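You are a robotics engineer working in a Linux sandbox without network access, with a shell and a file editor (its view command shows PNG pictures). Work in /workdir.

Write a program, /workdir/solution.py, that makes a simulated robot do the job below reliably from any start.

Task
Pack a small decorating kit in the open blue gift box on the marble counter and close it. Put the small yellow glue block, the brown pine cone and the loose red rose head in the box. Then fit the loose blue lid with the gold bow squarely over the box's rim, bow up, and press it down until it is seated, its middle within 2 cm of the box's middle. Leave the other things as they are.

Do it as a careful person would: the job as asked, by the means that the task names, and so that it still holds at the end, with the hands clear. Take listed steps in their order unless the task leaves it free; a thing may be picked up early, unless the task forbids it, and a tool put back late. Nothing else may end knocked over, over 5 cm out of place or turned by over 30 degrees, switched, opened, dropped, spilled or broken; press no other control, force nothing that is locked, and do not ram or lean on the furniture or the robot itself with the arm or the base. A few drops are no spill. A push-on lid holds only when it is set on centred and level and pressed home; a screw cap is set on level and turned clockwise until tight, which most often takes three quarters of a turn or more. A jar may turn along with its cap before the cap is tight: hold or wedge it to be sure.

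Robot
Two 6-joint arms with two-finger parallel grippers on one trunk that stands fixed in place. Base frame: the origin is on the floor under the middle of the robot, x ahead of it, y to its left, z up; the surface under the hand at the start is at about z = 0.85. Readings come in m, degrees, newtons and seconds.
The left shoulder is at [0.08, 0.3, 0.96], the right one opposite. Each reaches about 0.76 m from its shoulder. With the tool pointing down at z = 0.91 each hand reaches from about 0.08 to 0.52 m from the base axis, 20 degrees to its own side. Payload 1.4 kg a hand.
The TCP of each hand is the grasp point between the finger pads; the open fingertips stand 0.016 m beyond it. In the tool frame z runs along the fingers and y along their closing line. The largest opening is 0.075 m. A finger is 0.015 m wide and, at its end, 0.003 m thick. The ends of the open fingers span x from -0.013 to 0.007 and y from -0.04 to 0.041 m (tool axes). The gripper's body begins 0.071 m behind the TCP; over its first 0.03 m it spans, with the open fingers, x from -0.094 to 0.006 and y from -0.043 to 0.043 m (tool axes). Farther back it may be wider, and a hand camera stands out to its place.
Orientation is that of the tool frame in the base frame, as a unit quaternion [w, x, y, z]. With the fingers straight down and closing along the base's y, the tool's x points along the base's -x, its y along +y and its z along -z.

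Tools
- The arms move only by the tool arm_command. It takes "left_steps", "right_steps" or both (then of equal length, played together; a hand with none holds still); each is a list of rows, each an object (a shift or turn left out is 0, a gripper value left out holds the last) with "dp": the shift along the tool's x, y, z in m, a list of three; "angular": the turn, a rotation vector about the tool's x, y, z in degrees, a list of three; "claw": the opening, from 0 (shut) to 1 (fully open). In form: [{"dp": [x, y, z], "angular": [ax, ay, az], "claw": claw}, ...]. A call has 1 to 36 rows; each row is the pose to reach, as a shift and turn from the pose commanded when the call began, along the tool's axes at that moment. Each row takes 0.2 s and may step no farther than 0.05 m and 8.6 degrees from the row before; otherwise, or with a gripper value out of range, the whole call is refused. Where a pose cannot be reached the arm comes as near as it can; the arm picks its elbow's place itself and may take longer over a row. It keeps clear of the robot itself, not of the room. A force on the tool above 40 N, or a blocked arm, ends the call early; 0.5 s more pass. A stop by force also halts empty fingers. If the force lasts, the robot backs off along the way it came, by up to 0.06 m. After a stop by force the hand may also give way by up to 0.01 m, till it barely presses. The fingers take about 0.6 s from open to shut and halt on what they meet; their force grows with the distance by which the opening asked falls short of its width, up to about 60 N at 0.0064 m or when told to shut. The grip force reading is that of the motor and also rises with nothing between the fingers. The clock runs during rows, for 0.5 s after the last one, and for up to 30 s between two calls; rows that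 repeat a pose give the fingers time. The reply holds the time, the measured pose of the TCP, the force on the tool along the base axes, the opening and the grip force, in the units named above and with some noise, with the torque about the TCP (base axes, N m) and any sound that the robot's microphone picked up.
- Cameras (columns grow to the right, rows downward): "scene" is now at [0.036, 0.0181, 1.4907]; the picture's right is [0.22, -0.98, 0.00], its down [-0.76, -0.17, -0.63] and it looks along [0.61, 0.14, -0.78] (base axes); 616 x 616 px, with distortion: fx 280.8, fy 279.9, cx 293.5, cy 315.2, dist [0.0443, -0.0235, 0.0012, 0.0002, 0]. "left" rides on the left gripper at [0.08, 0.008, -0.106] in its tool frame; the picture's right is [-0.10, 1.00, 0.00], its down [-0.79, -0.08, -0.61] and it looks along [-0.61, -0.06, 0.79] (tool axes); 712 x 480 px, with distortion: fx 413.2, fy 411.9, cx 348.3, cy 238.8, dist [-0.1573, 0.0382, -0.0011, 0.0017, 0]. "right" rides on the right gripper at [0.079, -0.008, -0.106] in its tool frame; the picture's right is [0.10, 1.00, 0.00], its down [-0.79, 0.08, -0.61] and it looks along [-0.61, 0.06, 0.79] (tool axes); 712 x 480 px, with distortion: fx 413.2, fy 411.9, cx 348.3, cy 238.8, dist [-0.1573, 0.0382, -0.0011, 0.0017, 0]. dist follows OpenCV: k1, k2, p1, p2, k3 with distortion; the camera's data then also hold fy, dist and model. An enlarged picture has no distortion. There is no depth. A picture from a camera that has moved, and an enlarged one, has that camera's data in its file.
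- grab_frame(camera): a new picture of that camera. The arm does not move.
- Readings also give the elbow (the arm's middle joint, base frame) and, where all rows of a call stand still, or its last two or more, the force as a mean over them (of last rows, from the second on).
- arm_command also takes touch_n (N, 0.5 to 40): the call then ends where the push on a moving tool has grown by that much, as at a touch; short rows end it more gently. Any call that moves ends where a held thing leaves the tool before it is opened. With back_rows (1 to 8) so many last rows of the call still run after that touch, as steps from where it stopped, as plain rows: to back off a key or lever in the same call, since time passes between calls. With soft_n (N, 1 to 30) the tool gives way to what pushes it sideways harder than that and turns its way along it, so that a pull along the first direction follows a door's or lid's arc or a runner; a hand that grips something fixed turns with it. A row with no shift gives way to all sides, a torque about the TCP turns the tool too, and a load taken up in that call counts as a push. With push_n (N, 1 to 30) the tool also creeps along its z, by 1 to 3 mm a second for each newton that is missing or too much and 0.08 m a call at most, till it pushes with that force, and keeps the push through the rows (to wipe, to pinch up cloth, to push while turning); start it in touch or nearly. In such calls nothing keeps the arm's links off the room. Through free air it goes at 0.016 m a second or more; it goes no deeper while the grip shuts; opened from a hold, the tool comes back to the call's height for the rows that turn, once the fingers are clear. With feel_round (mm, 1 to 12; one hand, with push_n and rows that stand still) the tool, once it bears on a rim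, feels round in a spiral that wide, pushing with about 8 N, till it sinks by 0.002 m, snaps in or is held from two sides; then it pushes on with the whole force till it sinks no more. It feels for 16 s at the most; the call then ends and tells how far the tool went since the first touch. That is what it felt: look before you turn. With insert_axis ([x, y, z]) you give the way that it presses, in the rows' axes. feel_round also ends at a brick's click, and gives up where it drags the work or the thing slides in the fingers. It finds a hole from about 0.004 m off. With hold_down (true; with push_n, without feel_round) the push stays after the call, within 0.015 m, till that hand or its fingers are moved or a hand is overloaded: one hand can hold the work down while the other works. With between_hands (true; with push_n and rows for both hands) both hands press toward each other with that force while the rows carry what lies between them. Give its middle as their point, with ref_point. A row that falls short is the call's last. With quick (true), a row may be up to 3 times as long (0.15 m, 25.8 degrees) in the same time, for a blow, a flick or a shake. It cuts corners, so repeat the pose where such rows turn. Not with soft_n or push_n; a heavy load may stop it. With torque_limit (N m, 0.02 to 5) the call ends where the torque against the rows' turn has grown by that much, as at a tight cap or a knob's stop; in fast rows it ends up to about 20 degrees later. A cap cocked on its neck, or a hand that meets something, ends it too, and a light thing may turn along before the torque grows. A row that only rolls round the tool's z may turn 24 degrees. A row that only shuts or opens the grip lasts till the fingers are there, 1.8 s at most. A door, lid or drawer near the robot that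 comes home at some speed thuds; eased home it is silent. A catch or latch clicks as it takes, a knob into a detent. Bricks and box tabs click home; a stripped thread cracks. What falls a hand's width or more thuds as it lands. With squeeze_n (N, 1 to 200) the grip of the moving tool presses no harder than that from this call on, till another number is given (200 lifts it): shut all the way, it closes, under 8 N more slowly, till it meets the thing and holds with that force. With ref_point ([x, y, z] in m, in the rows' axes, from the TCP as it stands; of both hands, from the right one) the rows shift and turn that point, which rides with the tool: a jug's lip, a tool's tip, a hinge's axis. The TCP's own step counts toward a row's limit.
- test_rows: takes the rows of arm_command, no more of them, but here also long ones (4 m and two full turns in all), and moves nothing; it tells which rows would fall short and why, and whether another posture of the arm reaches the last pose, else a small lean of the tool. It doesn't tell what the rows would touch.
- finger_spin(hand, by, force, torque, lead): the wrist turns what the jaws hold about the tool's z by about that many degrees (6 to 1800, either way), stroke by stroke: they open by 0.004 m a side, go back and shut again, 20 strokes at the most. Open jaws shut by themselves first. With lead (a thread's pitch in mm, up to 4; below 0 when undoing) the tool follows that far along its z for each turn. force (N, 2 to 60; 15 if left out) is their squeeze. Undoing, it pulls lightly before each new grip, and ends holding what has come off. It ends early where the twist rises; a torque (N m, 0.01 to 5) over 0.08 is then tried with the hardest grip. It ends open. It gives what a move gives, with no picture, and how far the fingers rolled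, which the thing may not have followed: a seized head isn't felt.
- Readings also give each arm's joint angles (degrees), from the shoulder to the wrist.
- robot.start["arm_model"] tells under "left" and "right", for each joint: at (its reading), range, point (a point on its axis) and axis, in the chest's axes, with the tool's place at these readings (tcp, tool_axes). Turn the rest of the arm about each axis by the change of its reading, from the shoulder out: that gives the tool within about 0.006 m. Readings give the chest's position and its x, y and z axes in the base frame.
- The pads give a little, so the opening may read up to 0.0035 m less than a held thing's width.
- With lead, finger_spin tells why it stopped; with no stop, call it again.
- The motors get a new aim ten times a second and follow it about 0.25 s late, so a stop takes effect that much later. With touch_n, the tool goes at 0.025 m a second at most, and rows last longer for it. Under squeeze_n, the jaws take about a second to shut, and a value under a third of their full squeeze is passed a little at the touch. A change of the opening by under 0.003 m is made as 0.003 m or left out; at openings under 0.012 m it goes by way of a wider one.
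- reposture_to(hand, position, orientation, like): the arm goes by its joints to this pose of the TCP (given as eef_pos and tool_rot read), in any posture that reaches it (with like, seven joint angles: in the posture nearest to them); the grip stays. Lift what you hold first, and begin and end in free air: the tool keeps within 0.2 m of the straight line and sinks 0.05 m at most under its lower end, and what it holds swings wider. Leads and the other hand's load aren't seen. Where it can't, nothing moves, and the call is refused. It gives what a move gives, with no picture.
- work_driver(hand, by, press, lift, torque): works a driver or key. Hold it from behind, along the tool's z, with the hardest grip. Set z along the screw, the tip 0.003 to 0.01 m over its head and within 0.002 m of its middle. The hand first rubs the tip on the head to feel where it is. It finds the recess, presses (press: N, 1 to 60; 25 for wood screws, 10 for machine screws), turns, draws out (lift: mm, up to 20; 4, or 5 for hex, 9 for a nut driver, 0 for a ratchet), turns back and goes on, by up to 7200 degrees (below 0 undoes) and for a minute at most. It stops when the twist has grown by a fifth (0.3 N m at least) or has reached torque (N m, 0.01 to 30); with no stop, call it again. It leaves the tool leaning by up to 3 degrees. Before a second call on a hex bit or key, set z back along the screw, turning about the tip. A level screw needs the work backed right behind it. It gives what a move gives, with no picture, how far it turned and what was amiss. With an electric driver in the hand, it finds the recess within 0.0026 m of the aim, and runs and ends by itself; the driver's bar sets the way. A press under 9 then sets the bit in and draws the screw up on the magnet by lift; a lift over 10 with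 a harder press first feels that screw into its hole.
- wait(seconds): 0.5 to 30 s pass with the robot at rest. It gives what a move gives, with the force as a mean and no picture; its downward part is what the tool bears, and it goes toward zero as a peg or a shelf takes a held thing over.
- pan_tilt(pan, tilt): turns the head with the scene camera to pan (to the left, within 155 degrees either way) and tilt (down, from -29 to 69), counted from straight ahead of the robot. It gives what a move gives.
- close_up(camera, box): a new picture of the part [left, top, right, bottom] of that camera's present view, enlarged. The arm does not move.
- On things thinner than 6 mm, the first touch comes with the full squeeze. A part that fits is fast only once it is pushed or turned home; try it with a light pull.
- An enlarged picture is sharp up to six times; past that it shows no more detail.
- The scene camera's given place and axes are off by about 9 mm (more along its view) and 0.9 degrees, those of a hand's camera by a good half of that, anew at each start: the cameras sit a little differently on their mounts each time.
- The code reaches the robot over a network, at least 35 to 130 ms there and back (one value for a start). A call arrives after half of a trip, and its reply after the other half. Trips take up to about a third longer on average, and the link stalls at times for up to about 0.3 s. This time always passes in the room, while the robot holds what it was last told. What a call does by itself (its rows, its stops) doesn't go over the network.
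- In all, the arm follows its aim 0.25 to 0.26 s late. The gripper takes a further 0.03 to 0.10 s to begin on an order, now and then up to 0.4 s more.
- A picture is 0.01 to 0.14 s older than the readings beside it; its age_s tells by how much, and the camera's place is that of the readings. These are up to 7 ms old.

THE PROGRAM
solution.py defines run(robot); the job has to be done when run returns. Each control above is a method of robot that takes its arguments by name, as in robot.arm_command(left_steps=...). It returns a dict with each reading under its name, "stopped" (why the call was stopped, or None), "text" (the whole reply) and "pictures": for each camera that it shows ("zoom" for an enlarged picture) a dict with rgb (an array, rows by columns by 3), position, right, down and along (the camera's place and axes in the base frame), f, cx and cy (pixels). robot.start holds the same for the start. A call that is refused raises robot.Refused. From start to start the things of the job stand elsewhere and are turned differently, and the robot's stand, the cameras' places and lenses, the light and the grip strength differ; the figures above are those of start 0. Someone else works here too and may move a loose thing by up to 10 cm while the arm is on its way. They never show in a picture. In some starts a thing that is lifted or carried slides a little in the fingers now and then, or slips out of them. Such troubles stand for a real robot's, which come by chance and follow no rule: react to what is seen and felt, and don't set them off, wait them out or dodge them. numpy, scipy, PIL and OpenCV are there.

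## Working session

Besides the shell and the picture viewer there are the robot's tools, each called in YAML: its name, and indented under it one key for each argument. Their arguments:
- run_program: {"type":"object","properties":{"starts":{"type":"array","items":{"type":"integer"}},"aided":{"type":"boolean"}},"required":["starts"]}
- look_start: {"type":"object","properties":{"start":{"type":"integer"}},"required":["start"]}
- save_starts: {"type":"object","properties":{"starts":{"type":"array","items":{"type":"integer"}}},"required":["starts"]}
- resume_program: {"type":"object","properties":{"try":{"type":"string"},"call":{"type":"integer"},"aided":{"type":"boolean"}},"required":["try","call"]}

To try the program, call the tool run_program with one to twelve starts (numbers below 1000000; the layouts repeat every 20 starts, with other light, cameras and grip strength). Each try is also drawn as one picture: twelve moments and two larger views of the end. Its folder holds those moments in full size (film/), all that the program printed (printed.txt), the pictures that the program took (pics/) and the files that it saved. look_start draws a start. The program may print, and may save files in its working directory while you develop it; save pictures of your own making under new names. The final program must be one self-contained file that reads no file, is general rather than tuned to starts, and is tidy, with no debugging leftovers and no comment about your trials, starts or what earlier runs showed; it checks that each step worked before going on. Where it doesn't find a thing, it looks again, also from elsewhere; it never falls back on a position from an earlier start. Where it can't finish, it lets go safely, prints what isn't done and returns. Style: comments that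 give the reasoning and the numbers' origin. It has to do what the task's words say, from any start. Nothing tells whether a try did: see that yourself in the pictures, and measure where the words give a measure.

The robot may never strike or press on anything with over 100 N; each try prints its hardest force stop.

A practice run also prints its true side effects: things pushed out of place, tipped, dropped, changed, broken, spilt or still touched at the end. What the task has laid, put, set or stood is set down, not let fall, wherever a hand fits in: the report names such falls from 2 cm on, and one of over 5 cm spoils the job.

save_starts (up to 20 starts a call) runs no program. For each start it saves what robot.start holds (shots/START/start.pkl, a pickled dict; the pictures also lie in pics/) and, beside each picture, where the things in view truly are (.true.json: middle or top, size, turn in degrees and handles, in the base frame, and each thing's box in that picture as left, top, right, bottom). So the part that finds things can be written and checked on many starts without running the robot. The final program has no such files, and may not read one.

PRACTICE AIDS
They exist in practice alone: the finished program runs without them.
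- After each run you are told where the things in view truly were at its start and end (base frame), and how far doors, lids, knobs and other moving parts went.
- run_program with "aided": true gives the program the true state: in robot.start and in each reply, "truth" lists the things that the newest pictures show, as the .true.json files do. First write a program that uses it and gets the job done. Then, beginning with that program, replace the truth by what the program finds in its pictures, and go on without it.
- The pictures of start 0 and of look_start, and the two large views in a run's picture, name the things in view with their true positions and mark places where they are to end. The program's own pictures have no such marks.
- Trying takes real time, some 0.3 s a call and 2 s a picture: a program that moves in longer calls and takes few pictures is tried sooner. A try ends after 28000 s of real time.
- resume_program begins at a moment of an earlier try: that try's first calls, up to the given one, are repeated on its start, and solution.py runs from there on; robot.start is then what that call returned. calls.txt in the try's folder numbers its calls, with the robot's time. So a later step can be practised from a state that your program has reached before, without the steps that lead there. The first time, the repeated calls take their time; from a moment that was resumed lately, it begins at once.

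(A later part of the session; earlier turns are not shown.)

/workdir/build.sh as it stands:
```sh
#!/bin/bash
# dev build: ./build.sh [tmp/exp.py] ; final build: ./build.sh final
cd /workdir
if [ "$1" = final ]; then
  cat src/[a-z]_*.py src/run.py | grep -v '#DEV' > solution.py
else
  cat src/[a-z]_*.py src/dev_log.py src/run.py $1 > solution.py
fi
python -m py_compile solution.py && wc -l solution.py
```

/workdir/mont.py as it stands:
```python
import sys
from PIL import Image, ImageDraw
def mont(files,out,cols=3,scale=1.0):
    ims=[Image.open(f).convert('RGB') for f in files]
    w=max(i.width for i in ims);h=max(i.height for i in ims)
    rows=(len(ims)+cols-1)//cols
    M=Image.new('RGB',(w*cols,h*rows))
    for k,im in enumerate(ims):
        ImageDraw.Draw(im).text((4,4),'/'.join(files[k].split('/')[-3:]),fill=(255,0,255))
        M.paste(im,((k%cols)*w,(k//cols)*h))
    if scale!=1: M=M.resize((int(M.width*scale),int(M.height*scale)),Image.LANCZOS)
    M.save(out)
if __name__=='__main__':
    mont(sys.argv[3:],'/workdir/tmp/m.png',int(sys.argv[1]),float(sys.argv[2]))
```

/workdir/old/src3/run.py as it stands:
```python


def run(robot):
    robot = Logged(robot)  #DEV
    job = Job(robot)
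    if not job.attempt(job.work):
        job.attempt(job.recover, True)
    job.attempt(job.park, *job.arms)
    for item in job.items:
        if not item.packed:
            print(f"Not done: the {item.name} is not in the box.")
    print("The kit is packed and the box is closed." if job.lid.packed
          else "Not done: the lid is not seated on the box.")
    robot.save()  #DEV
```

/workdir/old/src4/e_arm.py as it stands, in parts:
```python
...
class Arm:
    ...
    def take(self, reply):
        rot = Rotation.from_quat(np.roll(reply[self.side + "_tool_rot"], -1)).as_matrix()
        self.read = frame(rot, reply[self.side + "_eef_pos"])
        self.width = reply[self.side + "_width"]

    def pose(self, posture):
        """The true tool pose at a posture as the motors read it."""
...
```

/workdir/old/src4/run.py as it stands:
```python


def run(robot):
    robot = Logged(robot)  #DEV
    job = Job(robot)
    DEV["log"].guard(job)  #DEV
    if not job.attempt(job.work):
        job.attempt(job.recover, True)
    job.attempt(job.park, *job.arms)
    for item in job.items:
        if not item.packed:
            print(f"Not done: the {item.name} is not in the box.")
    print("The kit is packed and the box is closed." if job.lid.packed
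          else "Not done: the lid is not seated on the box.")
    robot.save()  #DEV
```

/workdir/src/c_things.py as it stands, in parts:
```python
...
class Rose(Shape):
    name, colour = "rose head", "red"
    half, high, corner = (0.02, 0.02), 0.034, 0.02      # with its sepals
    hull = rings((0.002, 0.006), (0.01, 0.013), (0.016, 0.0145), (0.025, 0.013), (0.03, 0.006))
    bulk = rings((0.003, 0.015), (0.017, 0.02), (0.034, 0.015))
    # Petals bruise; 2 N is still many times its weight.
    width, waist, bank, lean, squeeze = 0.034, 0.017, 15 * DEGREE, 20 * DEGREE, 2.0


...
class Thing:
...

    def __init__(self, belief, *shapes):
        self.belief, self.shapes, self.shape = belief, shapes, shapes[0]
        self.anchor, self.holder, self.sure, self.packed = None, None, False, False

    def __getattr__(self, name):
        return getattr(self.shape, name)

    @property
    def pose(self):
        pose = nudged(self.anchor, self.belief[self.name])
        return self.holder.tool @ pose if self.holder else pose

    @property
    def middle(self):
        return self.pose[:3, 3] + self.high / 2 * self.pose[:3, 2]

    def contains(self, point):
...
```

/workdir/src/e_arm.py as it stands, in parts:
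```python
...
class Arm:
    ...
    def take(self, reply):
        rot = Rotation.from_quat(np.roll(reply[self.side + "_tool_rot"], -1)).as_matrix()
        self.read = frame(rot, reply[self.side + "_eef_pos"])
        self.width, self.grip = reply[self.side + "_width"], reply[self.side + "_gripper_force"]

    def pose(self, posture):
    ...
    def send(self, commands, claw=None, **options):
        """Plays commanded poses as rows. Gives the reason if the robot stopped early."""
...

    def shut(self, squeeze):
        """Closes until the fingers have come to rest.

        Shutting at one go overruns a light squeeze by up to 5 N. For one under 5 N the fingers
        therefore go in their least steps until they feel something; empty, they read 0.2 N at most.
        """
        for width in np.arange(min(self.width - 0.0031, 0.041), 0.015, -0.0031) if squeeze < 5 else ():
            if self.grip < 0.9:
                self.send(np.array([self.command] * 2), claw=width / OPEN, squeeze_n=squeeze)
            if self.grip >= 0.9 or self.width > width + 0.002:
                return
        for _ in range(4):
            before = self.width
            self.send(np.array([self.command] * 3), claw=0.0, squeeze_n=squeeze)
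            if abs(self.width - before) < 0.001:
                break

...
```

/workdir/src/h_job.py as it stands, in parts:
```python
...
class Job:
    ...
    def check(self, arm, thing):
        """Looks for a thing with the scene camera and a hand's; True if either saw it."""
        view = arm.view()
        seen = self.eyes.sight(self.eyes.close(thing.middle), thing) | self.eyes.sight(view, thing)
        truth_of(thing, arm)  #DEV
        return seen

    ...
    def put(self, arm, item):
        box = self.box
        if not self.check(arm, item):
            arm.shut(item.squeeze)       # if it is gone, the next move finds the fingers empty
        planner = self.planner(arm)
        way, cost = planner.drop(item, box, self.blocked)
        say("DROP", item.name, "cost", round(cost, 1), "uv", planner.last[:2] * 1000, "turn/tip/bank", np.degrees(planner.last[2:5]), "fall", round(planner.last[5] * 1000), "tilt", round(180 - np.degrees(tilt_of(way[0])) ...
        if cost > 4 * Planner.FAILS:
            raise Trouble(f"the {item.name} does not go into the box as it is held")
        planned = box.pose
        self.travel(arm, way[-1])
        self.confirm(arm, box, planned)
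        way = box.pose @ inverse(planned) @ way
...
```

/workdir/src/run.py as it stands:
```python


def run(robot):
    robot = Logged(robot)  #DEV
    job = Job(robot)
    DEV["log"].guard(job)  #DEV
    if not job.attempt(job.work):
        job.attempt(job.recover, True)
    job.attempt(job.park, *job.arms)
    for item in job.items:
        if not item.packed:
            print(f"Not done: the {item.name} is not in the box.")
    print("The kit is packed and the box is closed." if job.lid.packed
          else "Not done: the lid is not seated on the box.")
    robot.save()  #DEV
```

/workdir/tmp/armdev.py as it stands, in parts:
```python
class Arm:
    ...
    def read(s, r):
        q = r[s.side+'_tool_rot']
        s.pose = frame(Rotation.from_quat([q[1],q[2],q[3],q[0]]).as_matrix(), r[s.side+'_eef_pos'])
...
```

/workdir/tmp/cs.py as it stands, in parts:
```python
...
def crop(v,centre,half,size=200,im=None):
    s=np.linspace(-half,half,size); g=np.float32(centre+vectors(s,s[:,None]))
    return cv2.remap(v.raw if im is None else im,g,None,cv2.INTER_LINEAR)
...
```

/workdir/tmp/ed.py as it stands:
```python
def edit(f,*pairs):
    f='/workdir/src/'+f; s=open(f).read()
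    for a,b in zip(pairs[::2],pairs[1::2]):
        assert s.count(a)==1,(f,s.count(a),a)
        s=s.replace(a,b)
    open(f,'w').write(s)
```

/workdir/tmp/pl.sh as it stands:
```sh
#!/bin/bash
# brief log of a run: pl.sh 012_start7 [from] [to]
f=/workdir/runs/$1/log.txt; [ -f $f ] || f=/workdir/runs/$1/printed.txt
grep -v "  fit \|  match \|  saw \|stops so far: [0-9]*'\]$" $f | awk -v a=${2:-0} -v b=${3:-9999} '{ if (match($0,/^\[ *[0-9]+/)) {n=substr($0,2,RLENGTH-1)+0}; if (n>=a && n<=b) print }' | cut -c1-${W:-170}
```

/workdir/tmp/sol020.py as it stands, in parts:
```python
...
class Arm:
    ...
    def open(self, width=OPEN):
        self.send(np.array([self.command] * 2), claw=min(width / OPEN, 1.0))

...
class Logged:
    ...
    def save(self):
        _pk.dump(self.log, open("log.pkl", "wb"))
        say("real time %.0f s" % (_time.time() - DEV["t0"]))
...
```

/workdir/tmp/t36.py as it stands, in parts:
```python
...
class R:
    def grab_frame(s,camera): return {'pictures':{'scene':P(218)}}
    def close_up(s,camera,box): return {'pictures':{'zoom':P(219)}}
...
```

```bash
cd /workdir; cat > solution.py <<'EOF'
def run(robot):
    robot.grab_frame(camera="right")
    robot.close_up(camera="scene", box=[330,240,410,320])
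    r=robot.arm_command(right_steps=[{"claw":41/75},{}],squeeze_n=2.0)
    print(r["right_eef_pos"],r["right_width"],r["right_gripper_force"],r["right_force"])
    robot.grab_frame(camera="right")
    robot.close_up(camera="scene", box=[330,240,410,320])
EOF
python - <<'EOF'
import pickle,numpy as np
np.set_printoptions(suppress=True,precision=4,linewidth=200)
log=pickle.load(open('/workdir/runs/020_start32/log.pkl','rb'))
for k in (93,94,95,97,98): print(k,[(np.round(r['dp'],4).tolist(),np.round(r['angular'],2).tolist()) for r in log[k][1]['right_steps'][:3]], log[k][2]['right_joint angles'], log[k][2]['right_tool_rot'])
print(log[92][1])
EOF
```

```text
93 [([0.0001, 0.0012, 0.0013], [-0.16, 0.06, -0.04]), ([0.0004, 0.0022, 0.0057], [-0.4, 0.09, -0.42]), ([0.001, 0.0031, 0.0123], [-0.48, 0.17, -0.62])] [12.6, 40.3, 0.0, 80.2, 23.7, 96.4, -6.6] [0.31, -0.142, 0.939, -0.037]
94 [([0.0, 0.0, 0.0], [0.0, 0.0, 0.0]), ([0.0, 0.0, 0.0], [0.0, 0.0, 0.0])] [12.4, 40.6, 0.0, 79.4, 23.6, 95.8, -6.9] [0.314, -0.143, 0.938, -0.034]
95 [([0.0, 0.0, 0.0], [0.0, 0.0, 0.0]), ([0.0, 0.0, 0.0], [0.0, 0.0, 0.0])] [12.3, 40.6, 0.0, 79.4, 23.6, 95.8, -6.9] [0.314, -0.143, 0.938, -0.034]
97 [([0.0, 0.0, 0.0], [0.0, 0.0, 0.0]), ([0.0, 0.0, 0.0], [0.0, 0.0, 0.0])] [12.3, 40.6, 0.0, 79.5, 23.5, 95.9, -6.9] [0.315, -0.143, 0.938, -0.033]
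98 [([-0.0074, 0.0001, -0.0066], [0.05, -0.68, 0.03]), ([-0.0107, -0.0002, -0.011], [0.21, -0.75, 0.16]), ([-0.0151, -0.0, -0.0171], [0.21, -0.75, 0.15])] [12.3, 39.6, 0.0, 52.6, 51.2, 96.0, -6.9] [0.316, -0.142, 0.938, -0.034]
{'camera': 'scene', 'box': [322, 259, 415, 353]}
```

resume_program:
  try: "020_start32"
  call: 93

```text
start 32: the program ran to its end; ended at 237 s after 5 calls; force stops 0; side effects: none; picture: runs/024_start32/film.png
truly, at the start (base frame, m): glue block middle [0.583, -0.135, 0.861], turned -83.0 degrees; gift box middle [0.541, 0.027, 0.898], turned -57.0 degrees; pine cone middle [0.665, -0.242, 0.878], turned -101.0 degrees; rose head middle [0.599, -0.206, 0.867], turned 170.0 degrees; box lid middle [0.635, 0.279, 0.876], turned -54.0 degrees; fern bunch middle [0.62, -0.582, 0.894], turned -90.0 degrees; fallen leaf middle [0.739, 0.057, 0.852], turned -90.0 degrees
truly, at the end (base frame, m): glue block middle [0.553, 0.05, 0.865], turned -55.0 degrees; gift box middle [0.54, 0.026, 0.898], turned -57.0 degrees; pine cone middle [0.538, -0.018, 0.868], turned -70.0 degrees; rose head middle [0.597, -0.204, 0.867], turned 173.0 degrees; box lid middle [0.635, 0.279, 0.876], turned -54.0 degrees; fallen leaf middle [0.791, -0.059, 0.852], turned 60.0 degrees; fallen leaf middle [0.739, 0.057, 0.852], turned -90.0 degrees; fallen leaf middle [0.79, 0.035, 0.852], turned -40.0 degrees; fern bunch middle [0.62, -0.582, 0.894], turned -90.0 degrees
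[0.5925, -0.2066, 0.8716] 0.0409 0.1 [-4.8, -0.7, -0.4]
```

```bash
cd /workdir && ls runs/024_start32/pics | tail -10; python mont.py 2 0.9 $(ls runs/024_start32/pics/*.png | tail -4)
```

```text
119_right.json
119_right.png
120_zoom.json
120_zoom.png
122_right.json
122_right.png
123_zoom.json
123_zoom.png
```

View /workdir/tmp/m.png

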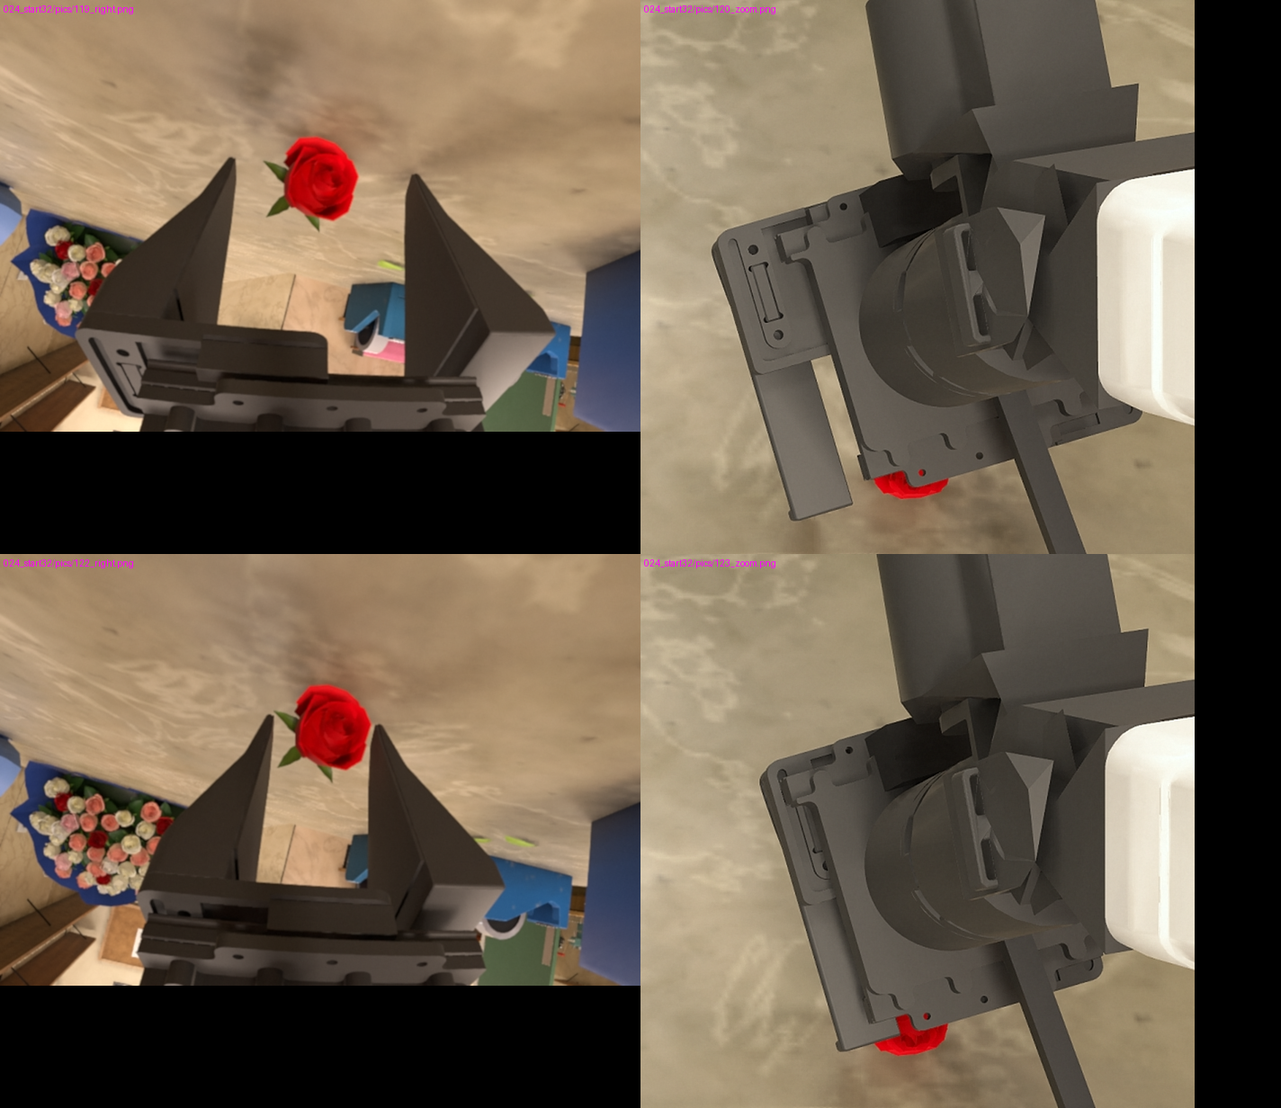

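```bash
cd /workdir && cat > solution.py <<'EOF'
def run(robot):
    for w in (41,37.9,34.8,31.7):
        r=robot.arm_command(right_steps=[{"claw":w/75},{}],squeeze_n=2.0)
        print(r["t"],r["right_eef_pos"],r["right_width"],r["right_gripper_force"],r["right_force"],r["stopped"])
    robot.grab_frame(camera="right")
EOF
```

```text
(no output)
```

resume_program:
  try: "020_start32"
  call: 93

```text
start 32: the program ran to its end; ended at 240 s after 5 calls; force stops 0; side effects: rose head broken; rose head is still touched; picture: runs/025_start32/film.png
truly, at the start (base frame, m): glue block middle [0.583, -0.135, 0.861], turned -83.0 degrees; gift box middle [0.541, 0.027, 0.898], turned -57.0 degrees; pine cone middle [0.665, -0.242, 0.878], turned -101.0 degrees; rose head middle [0.599, -0.206, 0.867], turned 170.0 degrees; box lid middle [0.635, 0.279, 0.876], turned -54.0 degrees; fern bunch middle [0.62, -0.582, 0.894], turned -90.0 degrees; fallen leaf middle [0.739, 0.057, 0.852], turned -90.0 degrees
truly, at the end (base frame, m): glue block middle [0.553, 0.05, 0.865], turned -55.0 degrees; gift box middle [0.54, 0.026, 0.898], turned -57.0 degrees; pine cone middle [0.538, -0.018, 0.868], turned -70.0 degrees; rose head middle [0.595, -0.202, 0.867], turned 175.0 degrees; box lid middle [0.635, 0.279, 0.876], turned -54.0 degrees; fallen leaf middle [0.791, -0.059, 0.852], turned 60.0 degrees; fallen leaf middle [0.739, 0.057, 0.852], turned -90.0 degrees; fallen leaf middle [0.79, 0.035, 0.852], turned -40.0 degrees; fern bunch middle [0.62, -0.582, 0.894], turned -90.0 degrees
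236.2 [0.5929, -0.2061, 0.8713] 0.0409 0.0 [-4.6, -0.9, 0.2] None
237.2 [0.5929, -0.2062, 0.8713] 0.037 0.0 [-4.8, -1.4, 0.1] None
238.7 [0.5929, -0.2062, 0.8712] 0.0349 0.5 [-4.5, -1.6, -0.4] None
240.4 [0.5932, -0.2059, 0.8718] 0.0321 0.6 [-0.2, 0.6, -0.4] stopped in row 2 (right hand): the held thing left the tool; the commanded pose is now the measured one
```

```bash
cd /workdir && cat > solution.py <<'EOF'
def run(robot):
    t=robot.start["t"]
    for k in range(6):
        r=robot.arm_command(right_steps=[{"claw":0.0}],squeeze_n=1.0)
        print(round(r["t"]-t,1),r["right_eef_pos"],r["right_width"],r["right_gripper_force"],(r["stopped"] or "")[:20])
    robot.grab_frame(camera="right")
EOF
python - <<'EOF'
import pickle,glob
for d in sorted(glob.glob('/workdir/runs/012*')+glob.glob('/workdir/runs/016*')):
    try: log=pickle.load(open(d+'/log.pkl','rb'))
    except: continue
    out=[]; last=None
    for k,(n,kw,r) in enumerate(log):
        if n=='arm_command' and 'squeeze_n' in kw and last is not None:
            h='right' if 'right_steps' in kw else 'left'
            dw=(last[h+'_width']-r[h+'_width'])*1000
            if dw>15: out.append('%gN %.0fmm %.1fs'%(kw['squeeze_n'],dw,r['t']-last['t']))
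        if 't' in r and 'left_width' in r: last=r
    print(d[14:],' | '.join(out[:5]))
EOF
```

```text
012_start0 10N 35mm 3.6s | 10N 43mm 4.2s
012_start11 10N 35mm 3.6s | 10N 35mm 3.6s | 4N 46mm 4.0s | 50N 59mm 2.7s | 50N 59mm 2.8s
012_start14 10N 35mm 3.4s | 10N 37mm 4.0s | 4N 39mm 3.4s | 50N 58mm 1.6s
012_start15 10N 34mm 3.4s | 10N 33mm 3.7s | 4N 42mm 4.4s
012_start17 10N 34mm 3.5s | 10N 35mm 3.6s | 4N 41mm 3.8s
012_start2 10N 35mm 4.1s | 10N 37mm 3.7s | 4N 45mm 4.2s | 50N 59mm 2.5s
012_start7 10N 35mm 3.6s | 10N 35mm 3.4s | 10N 35mm 3.6s | 4N 39mm 3.4s
012_start8 10N 35mm 3.8s | 10N 36mm 3.6s | 10N 37mm 3.8s | 10N 39mm 3.8s | 4N 46mm 4.5s
016_start17 10N 35mm 3.6s | 10N 40mm 3.8s | 2N 41mm 4.2s | 50N 58mm 1.6s | 50N 58mm 1.5s
016_start25 10N 35mm 3.9s | 10N 38mm 4.1s | 2N 43mm 3.8s | 50N 58mm 2.8s
016_start26 10N 31mm 3.2s | 10N 35mm 3.6s | 10N 37mm 3.6s | 2N 45mm 4.5s | 50N 60mm 1.6s
016_start29 10N 35mm 4.6s | 10N 35mm 3.9s | 2N 40mm 3.6s
016_start30 10N 35mm 3.9s | 10N 37mm 3.6s | 2N 43mm 4.1s | 50N 58mm 1.6s
016_start32 10N 28mm 3.2s | 10N 39mm 3.8s | 10N 34mm 3.4s | 2N 43mm 4.3s | 50N 58mm 1.6s
016_start4 10N 35mm 3.6s | 10N 38mm 3.7s | 2N 49mm 4.2s | 50N 60mm 1.6s
016_start7 10N 35mm 3.5s | 10N 39mm 4.2s | 10N 16mm 1.2s | 10N 39mm 4.0s | 10N 39mm 3.8s
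```

resume_program:
  try: "020_start32"
  call: 93

```text
start 32: the program ran to its end; ended at 241 s after 7 calls; force stops 0; side effects: rose head is still touched; picture: runs/026_start32/film.png
truly, at the start (base frame, m): glue block middle [0.583, -0.135, 0.861], turned -83.0 degrees; gift box middle [0.541, 0.027, 0.898], turned -57.0 degrees; pine cone middle [0.665, -0.242, 0.878], turned -101.0 degrees; rose head middle [0.599, -0.206, 0.867], turned 170.0 degrees; box lid middle [0.635, 0.279, 0.876], turned -54.0 degrees; fern bunch middle [0.62, -0.582, 0.894], turned -90.0 degrees; fallen leaf middle [0.739, 0.057, 0.852], turned -90.0 degrees
truly, at the end (base frame, m): glue block middle [0.553, 0.05, 0.865], turned -55.0 degrees; gift box middle [0.54, 0.026, 0.898], turned -57.0 degrees; pine cone middle [0.538, -0.018, 0.868], turned -70.0 degrees; rose head middle [0.596, -0.201, 0.867], turned 174.0 degrees; box lid middle [0.635, 0.279, 0.876], turned -54.0 degrees; fallen leaf middle [0.791, -0.059, 0.852], turned 60.0 degrees; fallen leaf middle [0.739, 0.057, 0.852], turned -90.0 degrees; fallen leaf middle [0.79, 0.035, 0.852], turned -40.0 degrees; fern bunch middle [0.62, -0.582, 0.894], turned -90.0 degrees
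3.8 [0.5929, -0.2062, 0.8713] 0.0313 6.7 
4.6 [0.5929, -0.2062, 0.8713] 0.0304 2.8 
5.4 [0.593, -0.2062, 0.8713] 0.0304 2.8 
6.2 [0.593, -0.2062, 0.8713] 0.0304 3.1 
6.9 [0.593, -0.2062, 0.8713] 0.0304 2.6 
7.7 [0.593, -0.2062, 0.8713] 0.0304 2.8
```

```bash
cd /workdir && cat > solution.py <<'EOF'
def run(robot):
    t=robot.start["t"]; out=[]
    robot.arm_command(right_steps=[{"claw":42/75}],squeeze_n=200)
    for k in range(30):
        w=37-0.5*k
        r=robot.arm_command(right_steps=[{"claw":(w+4)/75},{},{"claw":w/75},{}])
        out.append("%.1f:%.1f/%.1f%s"%(w,r["right_width"]*1000,r["right_gripper_force"],"S" if r["stopped"] else ""))
        if r["right_gripper_force"]>2.5: break
    print(*out, r["t"]-t)
    r=robot.wait(seconds=2); print(r["right_width"],r["right_gripper_force"])
EOF
```

```text
(no output)
```

resume_program:
  try: "020_start32"
  call: 93

```text
start 32: the program ran to its end; ended at 256 s after 14 calls; force stops 0; side effects: rose head broken; rose head is still touched; picture: runs/027_start32/film.png
truly, at the start (base frame, m): glue block middle [0.583, -0.135, 0.861], turned -83.0 degrees; gift box middle [0.541, 0.027, 0.898], turned -57.0 degrees; pine cone middle [0.665, -0.242, 0.878], turned -101.0 degrees; rose head middle [0.599, -0.206, 0.867], turned 170.0 degrees; box lid middle [0.635, 0.279, 0.876], turned -54.0 degrees; fern bunch middle [0.62, -0.582, 0.894], turned -90.0 degrees; fallen leaf middle [0.739, 0.057, 0.852], turned -90.0 degrees
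truly, at the end (base frame, m): glue block middle [0.553, 0.05, 0.865], turned -55.0 degrees; gift box middle [0.54, 0.026, 0.898], turned -57.0 degrees; pine cone middle [0.538, -0.018, 0.868], turned -70.0 degrees; rose head middle [0.594, -0.202, 0.867], turned 176.0 degrees; box lid middle [0.635, 0.279, 0.876], turned -54.0 degrees; fallen leaf middle [0.791, -0.059, 0.852], turned 60.0 degrees; fallen leaf middle [0.739, 0.057, 0.852], turned -90.0 degrees; fallen leaf middle [0.79, 0.035, 0.852], turned -40.0 degrees; fern bunch middle [0.62, -0.582, 0.894], turned -90.0 degrees
37.0:37.0/0.2 36.5:37.0/0.1 36.0:36.0/0.0 35.5:35.1/0.4 35.0:35.1/0.2 34.5:34.3/0.5S 34.0:32.3/0.9 33.5:33.4/1.0S 33.0:33.1/0.1S 32.5:32.4/1.2S 32.0:30.7/1.9S 31.5:29.0/4.2S 20.299999999999983
0.0319 0.9
```

```bash
cd /workdir && cat > solution.py <<'EOF'
def run(robot):
    t=robot.start["t"]; out=[]
    robot.arm_command(right_steps=[{"claw":46/75}],squeeze_n=200)
    for k in range(30):
        w=38-0.5*k
        robot.arm_command(right_steps=[{"claw":(w+8)/75}])
        r=robot.arm_command(right_steps=[{"claw":w/75}])
        out.append("%.1f:%.1f/%.1f%s"%(w,r["right_width"]*1000,r["right_gripper_force"],"S" if r["stopped"] else ""))
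        if r["right_gripper_force"]>1.5: break
    print(*out, r["t"]-t)
    r=robot.wait(seconds=2); print(r["right_width"],r["right_gripper_force"])
EOF
```

```text
(no output)
```

resume_program:
  try: "020_start32"
  call: 93

```text
start 32: the program ran to its end; ended at 254 s after 20 calls; force stops 0; side effects: rose head is still touched; picture: runs/028_start32/film.png
truly, at the start (base frame, m): glue block middle [0.583, -0.135, 0.861], turned -83.0 degrees; gift box middle [0.541, 0.027, 0.898], turned -57.0 degrees; pine cone middle [0.665, -0.242, 0.878], turned -101.0 degrees; rose head middle [0.599, -0.206, 0.867], turned 170.0 degrees; box lid middle [0.635, 0.279, 0.876], turned -54.0 degrees; fern bunch middle [0.62, -0.582, 0.894], turned -90.0 degrees; fallen leaf middle [0.739, 0.057, 0.852], turned -90.0 degrees
truly, at the end (base frame, m): glue block middle [0.553, 0.05, 0.865], turned -55.0 degrees; gift box middle [0.54, 0.026, 0.898], turned -57.0 degrees; pine cone middle [0.538, -0.018, 0.868], turned -70.0 degrees; rose head middle [0.596, -0.201, 0.867], turned 177.0 degrees; box lid middle [0.635, 0.279, 0.876], turned -54.0 degrees; fallen leaf middle [0.791, -0.059, 0.852], turned 60.0 degrees; fallen leaf middle [0.739, 0.057, 0.852], turned -90.0 degrees; fallen leaf middle [0.79, 0.035, 0.852], turned -40.0 degrees; fern bunch middle [0.62, -0.582, 0.894], turned -90.0 degrees
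38.0:37.9/0.0 37.5:37.9/0.0 37.0:37.0/0.0 36.5:37.0/0.0 36.0:36.0/0.0 35.5:35.1/0.2 35.0:35.1/0.1 34.5:34.3/0.9 34.0:32.4/2.2S 18.400000000000006
0.0323 1.1
```

```bash
cd /workdir && python - <<'EOF'
from PIL import Image
import glob,numpy as np
ims=[Image.open(sorted(glob.glob(f'runs/{r}_start32/pics/*right.png'))[-1]).convert('RGB').crop((270,110,450,290)).resize((450,450),Image.LANCZOS) for r in ('024','025','026')]
Image.fromarray(np.concatenate([np.array(i) for i in ims],1)).save('tmp/m.png')
EOF
python - <<'EOF'
import pickle,glob
# how strong is the gripper: readings when shut on nothing / on the knot / glue
for d in sorted(glob.glob('/workdir/runs/012*')+glob.glob('/workdir/runs/016*')+glob.glob('/workdir/runs/020*')):
    try: log=pickle.load(open(d+'/log.pkl','rb'))
    except: continue
    out=[]
    for k,(n,kw,r) in enumerate(log):
        if n=='arm_command' and kw.get('squeeze_n',0)>5:
            h='right' if 'right_steps' in kw else 'left'
            out.append('%g:%.1f/%.0f'%(kw['squeeze_n'],r[h+'_width']*1000,r[h+'_gripper_force']))
    print(d[14:],' '.join(out[:9]))
EOF
```

```text
012_start0 10:39.7/10 10:39.7/11 10:32.0/14 10:32.0/15
012_start11 10:40.4/8 10:40.4/8 10:35.8/12 10:35.8/11 50:15.8/48 50:15.6/47 50:15.8/49 50:15.6/48
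012_start14 10:40.3/8 10:40.3/7 10:37.7/10 10:37.7/9 50:16.8/54 50:16.8/54
012_start15 10:40.6/9 10:40.6/9 10:36.0/8 10:36.0/8
012_start17 10:41.2/12 10:41.2/13 10:36.8/13 10:36.8/13
012_start2 10:39.7/12 10:39.7/12 10:38.3/14 10:38.3/14 50:16.5/42 50:16.5/42
012_start7 10:40.0/13 10:40.0/13 10:40.0/6 10:40.0/7 10:37.0/10 10:37.0/10
012_start8 10:39.8/12 10:39.8/12 10:38.4/11 10:38.4/11 10:38.0/11 10:38.0/10 10:35.9/12 10:35.9/12
016_start17 10:39.8/13 10:39.8/13 10:35.2/10 10:35.2/10 10:34.4/7 50:16.8/51 50:16.8/51 50:16.6/51 50:16.6/51
016_start25 10:39.8/9 10:39.8/9 10:36.4/6 10:36.4/6 50:16.8/41 50:16.8/41
016_start26 10:39.8/10 10:39.8/10 10:39.8/10 10:39.8/10 10:39.8/10 10:39.6/10 10:39.6/10 10:37.6/10 10:37.6/10
016_start29 10:39.8/12 10:39.8/12 10:39.5/11 10:39.5/11
016_start30 10:39.8/10 10:39.8/11 10:38.2/12 10:38.2/11 50:17.0/46 50:17.0/47
016_start32 10:40.0/10 10:40.0/10 10:35.4/10 10:35.4/11 10:0.0/13 10:0.0/12 10:37.9/10 10:37.9/10 50:16.9/50
016_start4 10:39.7/10 10:39.7/10 10:37.1/7 10:37.1/6 50:15.1/55 50:15.1/55
016_start7 10:40.3/7 10:40.3/7 10:36.4/12 10:36.4/12 10:0.0/24 10:0.0/24 10:36.4/14 10:36.4/15 10:0.0/46
020_start21 10:39.6/12 10:39.6/12 10:39.6/12 8:36.4/11 8:36.4/10 50:16.8/43 50:16.8/43
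020_start22 10:39.8/11 10:39.8/12 8:37.3/12 8:37.3/11
020_start29 10:39.8/10 10:39.8/10 8:40.8/7 8:40.8/6 50:16.6/49 50:16.6/49 50:16.6/48
020_start32 10:39.8/9 10:39.8/9 8:34.9/10 8:34.9/9 8:0.0/0 50:16.9/50 50:16.6/50
020_start33 10:39.8/7 10:39.8/7 8:37.6/11 8:37.6/11 50:16.8/48 50:16.8/48
020_start34 10:39.8/11 10:39.8/11 10:39.8/12 8:37.9/10 8:37.9/11 50:16.5/54 50:16.5/54
020_start36 10:40.5/14 10:40.5/14 8:40.8/10 8:40.8/10 8:0.0/13 8:0.0/12 8:34.0/5 8:34.0/5 8:0.0/0
020_start7 10:40.0/12 10:40.0/12 10:0.0/11 10:0.0/10 10:39.8/12 10:39.8/12 8:38.9/7 8:38.9/7 50:16.8/44
```

View /workdir/tmp/m.png

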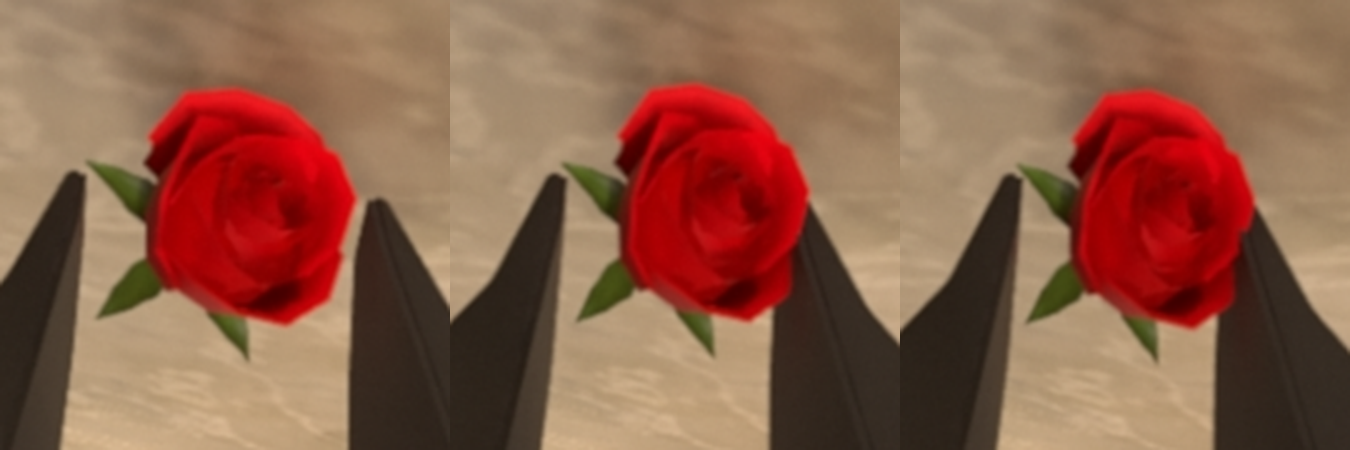

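```bash
cd /workdir && cat > solution.py <<'EOF'
def run(robot):
    out=[]
    for k in range(14):
        robot.arm_command(right_steps=[{"claw":(42+0.7*k)/75}],squeeze_n=200)
        r=robot.arm_command(right_steps=[{"claw":0.0}],squeeze_n=1.0)
        q=robot.wait(seconds=1.5)
        out.append("%.1f/%.1f%s>%.1f/%.1f"%(r["right_width"]*1000,r["right_gripper_force"],"S" if r["stopped"] else "",q["right_width"]*1000,q["right_gripper_force"]))
    print(*out)
EOF
```

```text
(no output)
```

resume_program:
  try: "020_start32"
  call: 93

```text
start 32: the program ran to its end; ended at 299 s after 42 calls; force stops 0; side effects: rose head is still touched; picture: runs/029_start32/film.png
truly, at the start (base frame, m): glue block middle [0.583, -0.135, 0.861], turned -83.0 degrees; gift box middle [0.541, 0.027, 0.898], turned -57.0 degrees; pine cone middle [0.665, -0.242, 0.878], turned -101.0 degrees; rose head middle [0.599, -0.206, 0.867], turned 170.0 degrees; box lid middle [0.635, 0.279, 0.876], turned -54.0 degrees; fern bunch middle [0.62, -0.582, 0.894], turned -90.0 degrees; fallen leaf middle [0.739, 0.057, 0.852], turned -90.0 degrees
truly, at the end (base frame, m): glue block middle [0.553, 0.05, 0.865], turned -55.0 degrees; gift box middle [0.54, 0.026, 0.898], turned -57.0 degrees; pine cone middle [0.538, -0.018, 0.868], turned -70.0 degrees; rose head middle [0.591, -0.202, 0.867], turned 172.0 degrees; box lid middle [0.635, 0.279, 0.876], turned -54.0 degrees; fallen leaf middle [0.791, -0.059, 0.852], turned 60.0 degrees; fallen leaf middle [0.739, 0.057, 0.852], turned -90.0 degrees; fallen leaf middle [0.79, 0.035, 0.852], turned -40.0 degrees; fern bunch middle [0.62, -0.582, 0.894], turned -90.0 degrees
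33.1/1.2>33.1/1.0 33.4/1.1>33.3/1.1 33.6/0.9>33.4/0.7 34.7/0.6>30.3/3.4 35.2/0.6>31.2/2.5 31.2/4.8>30.7/2.3 33.9/0.8>33.9/1.1 34.9/0.8>30.7/3.1 33.6/9.2>32.1/1.7 35.2/0.5>34.3/0.8 34.5/0.9>34.5/0.9 34.7/0.7>34.7/0.8 31.6/4.6>31.3/2.7 35.4/0.9>30.7/3.3
```

```bash
cd /workdir; cat > solution.py <<'EOF'
def run(robot):
    out=[]
    for k in range(14):
        a=robot.arm_command(right_steps=[{"claw":(48+0.7*k)/75}],squeeze_n=200)
        r=robot.arm_command(right_steps=[{"claw":26/75}],squeeze_n=1.0)
        q=robot.wait(seconds=1.5)
        out.append("%.1fs:%.1f/%.1f%s>%.1f/%.1f"%(r["t"]-a["t"],r["right_width"]*1000,r["right_gripper_force"],"S" if r["stopped"] else "",q["right_width"]*1000,q["right_gripper_force"]))
    print(*out)
EOF
```

```text
(no output)
```

resume_program:
  try: "020_start32"
  call: 93

```text
start 32: the program ran to its end; ended at 308 s after 42 calls; force stops 0; side effects: rose head is still touched; picture: runs/030_start32/film.png
truly, at the start (base frame, m): glue block middle [0.583, -0.135, 0.861], turned -83.0 degrees; gift box middle [0.541, 0.027, 0.898], turned -57.0 degrees; pine cone middle [0.665, -0.242, 0.878], turned -101.0 degrees; rose head middle [0.599, -0.206, 0.867], turned 170.0 degrees; box lid middle [0.635, 0.279, 0.876], turned -54.0 degrees; fern bunch middle [0.62, -0.582, 0.894], turned -90.0 degrees; fallen leaf middle [0.739, 0.057, 0.852], turned -90.0 degrees
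truly, at the end (base frame, m): glue block middle [0.553, 0.05, 0.865], turned -55.0 degrees; gift box middle [0.54, 0.026, 0.898], turned -57.0 degrees; pine cone middle [0.538, -0.018, 0.868], turned -70.0 degrees; rose head middle [0.614, -0.203, 0.867], turned -157.0 degrees; box lid middle [0.635, 0.279, 0.876], turned -54.0 degrees; fallen leaf middle [0.791, -0.059, 0.852], turned 60.0 degrees; fallen leaf middle [0.739, 0.057, 0.852], turned -90.0 degrees; fallen leaf middle [0.79, 0.035, 0.852], turned -40.0 degrees; fern bunch middle [0.62, -0.582, 0.894], turned -90.0 degrees
1.6s:33.1/1.2>33.1/1.1 1.6s:34.3/0.0>29.8/3.2 1.8s:34.0/0.4>34.0/1.0 1.8s:34.0/1.5>34.0/0.6 2.0s:33.3/1.2>33.3/1.0 1.8s:33.4/1.1>33.4/0.6 2.0s:34.7/0.3>28.6/6.2 2.8s:26.2/2.5>26.0/1.6 2.6s:27.1/1.1>27.1/0.3 2.5s:26.6/1.7>26.4/0.7 2.8s:24.6/0.6>24.4/0.8 2.4s:25.6/0.1>25.6/0.3 2.6s:25.6/0.3>25.6/0.2 2.6s:25.6/0.3>25.6/0.1
```

```bash
cd /workdir && python - <<'EOF'
exec(open('/workdir/tmp/ed.py').read())
s=open('src/e_arm.py').read()
a=s.index('    def shut(self'); b=s.index('    @property\n    def held')
s=s[:a]+'''    def shut(self, squeeze):
        """Closes until the fingers have come to rest.

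        Under a light squeeze they close slowly by themselves, which is gentler than small steps.
        """
        self.send(np.array([self.command] * 3), claw=0.0, squeeze_n=squeeze)
        for _ in range(4):
            before = self.width
            self.send(np.array([self.command] * 3))
            if abs(self.width - before) < 0.001:
                break

'''+s[b:]
s=s.replace('''        self.width, self.grip = reply[self.side + "_width"], reply[self.side + "_gripper_force"]
''','''        self.width = reply[self.side + "_width"]
        self.grip = reply[self.side + "_gripper_force"]  #DEV
''')
open('src/e_arm.py','w').write(s)
edit('c_things.py','''    # Petals bruise; 2 N is still many times its weight.''','''    # Petals bruise, and the touch overruns the squeeze by some newtons; 1 N is ample for its weight.''','20 * DEGREE, 2.0','20 * DEGREE, 1.0')
edit('h_job.py','''        if not self.check(arm, item):
            arm.shut(item.squeeze)       # if it is gone, the next move finds the fingers empty
''','''        self.check(arm, item)
''')
EOF
W=250 tmp/pl.sh 020_start29 130 185; for s in 32 7 21 33 34 36; do grep "  rel" runs/020_start$s/log.txt | tail -1 | cut -c1-200; done
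```

```text
[131 sz]     TRUE lid ([0.474, 0.282, 0.876], 65.0, 0, [0.85, 0.902]) est-true [  2.3  -4.8 -11.2]
[131 sz] MISHAP the lid is not seen where it was
[134 sz] LID plans [(np.float64(2.3), 'left', array([60.7,  1. , -0.4]), False), (np.float64(5.3), 'right', array([ 63. ,   0.8, -16.7]), False)]
[137 sz]     TRUE lid ([0.474, 0.282, 0.876], 65.0, 0, [0.85, 0.902]) est-true [  2.3  -4.9 -11.2]
[140 sz]   width 16.6 49.1
[143 sz]     TRUE lid ([0.483, 0.279, 0.924], 66.0, 0, [0.897, 0.95]) est-true [ -8.   -0.9 -10.4]
[143 sz]   held vs plan [-0.  0. -0.  0. -0.  0.]
[143 sz] FIT costs [2472.5 2198.8    0.    29. ]
[146 sz]   rel [ 0.7  0.7 49.2  0.5  0.9  3.4] TRUE [ 3.   0.  48.5] 3.0 1
[148 sz]   rel [-9.1  5.5 47.6 -5.3 -6.   0.1] TRUE [-10.    8.   45.5] 0.0 8
[159 sz]   err [ -5.6   3.  -21.4  35.7  46.4  -1.2]
[159 sz] MISHAP the lid has come down on the rim
[161 sz] FIT costs [2442.7 2239.2    0.    14.2]
[163 sz]   rel [ 2.2  0.6 54.4 -0.  -0.7  0.1] TRUE [ 3.   2.  53.5] 0.0 0
[165 sz]   rel [-6.1  6.3 55.7 -5.8 -6.8  0.3] TRUE [-7.  10.  53.5] 0.0 9
[176 sz]   err [ 0.9 -1.6  3.9 -6.1 -8.5 -2.5]
[177 sz] REPLY stopped in row 10 (left hand): the arm was blocked; the commanded pose is now the measured one ['stops so far: 1', 'stopped in row 10 (left hand): the arm was blocked; the commanded pose is now the measured one']
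[182 sz]     TRUE lid ([0.567, -0.072, 0.947], -84.0, 0, [0.921, 0.973]) est-true [-3.1 -7.1 -9.5]
[185 sz] real time 868 s
[185 sz] real time 868 s
[143 sz]   rel [-11.7   2.   45.8  -1.2  -7.8   0.1] TRUE [-13.    4.   44.5] 0.0 8
[167 sz]   rel [ -7.2   9.   46.7 -12.2  -2.4  -6.3] TRUE [-5.  14.  42.5] -6.0 13
[136 sz]   rel [-11.3   4.8  48.2  -5.2  -6.1  -0.4] TRUE [-13.    7.   46.5] 0.0 8
[137 sz]   rel [-10.7  -0.2  51.6   1.   -7.9  -0.6] TRUE [-13.   -1.   49.5] -1.0 8
[139 sz]   rel [-9.5 -7.5 48.8  5.8 -5.7  0.3] TRUE [-12.  -10.   48.5] 0.0 8
[177 sz]   rel [-9.7  4.8 52.  -6.  -6.1 -0.1] TRUE [-10.    7.   49.5] 0.0 9
```

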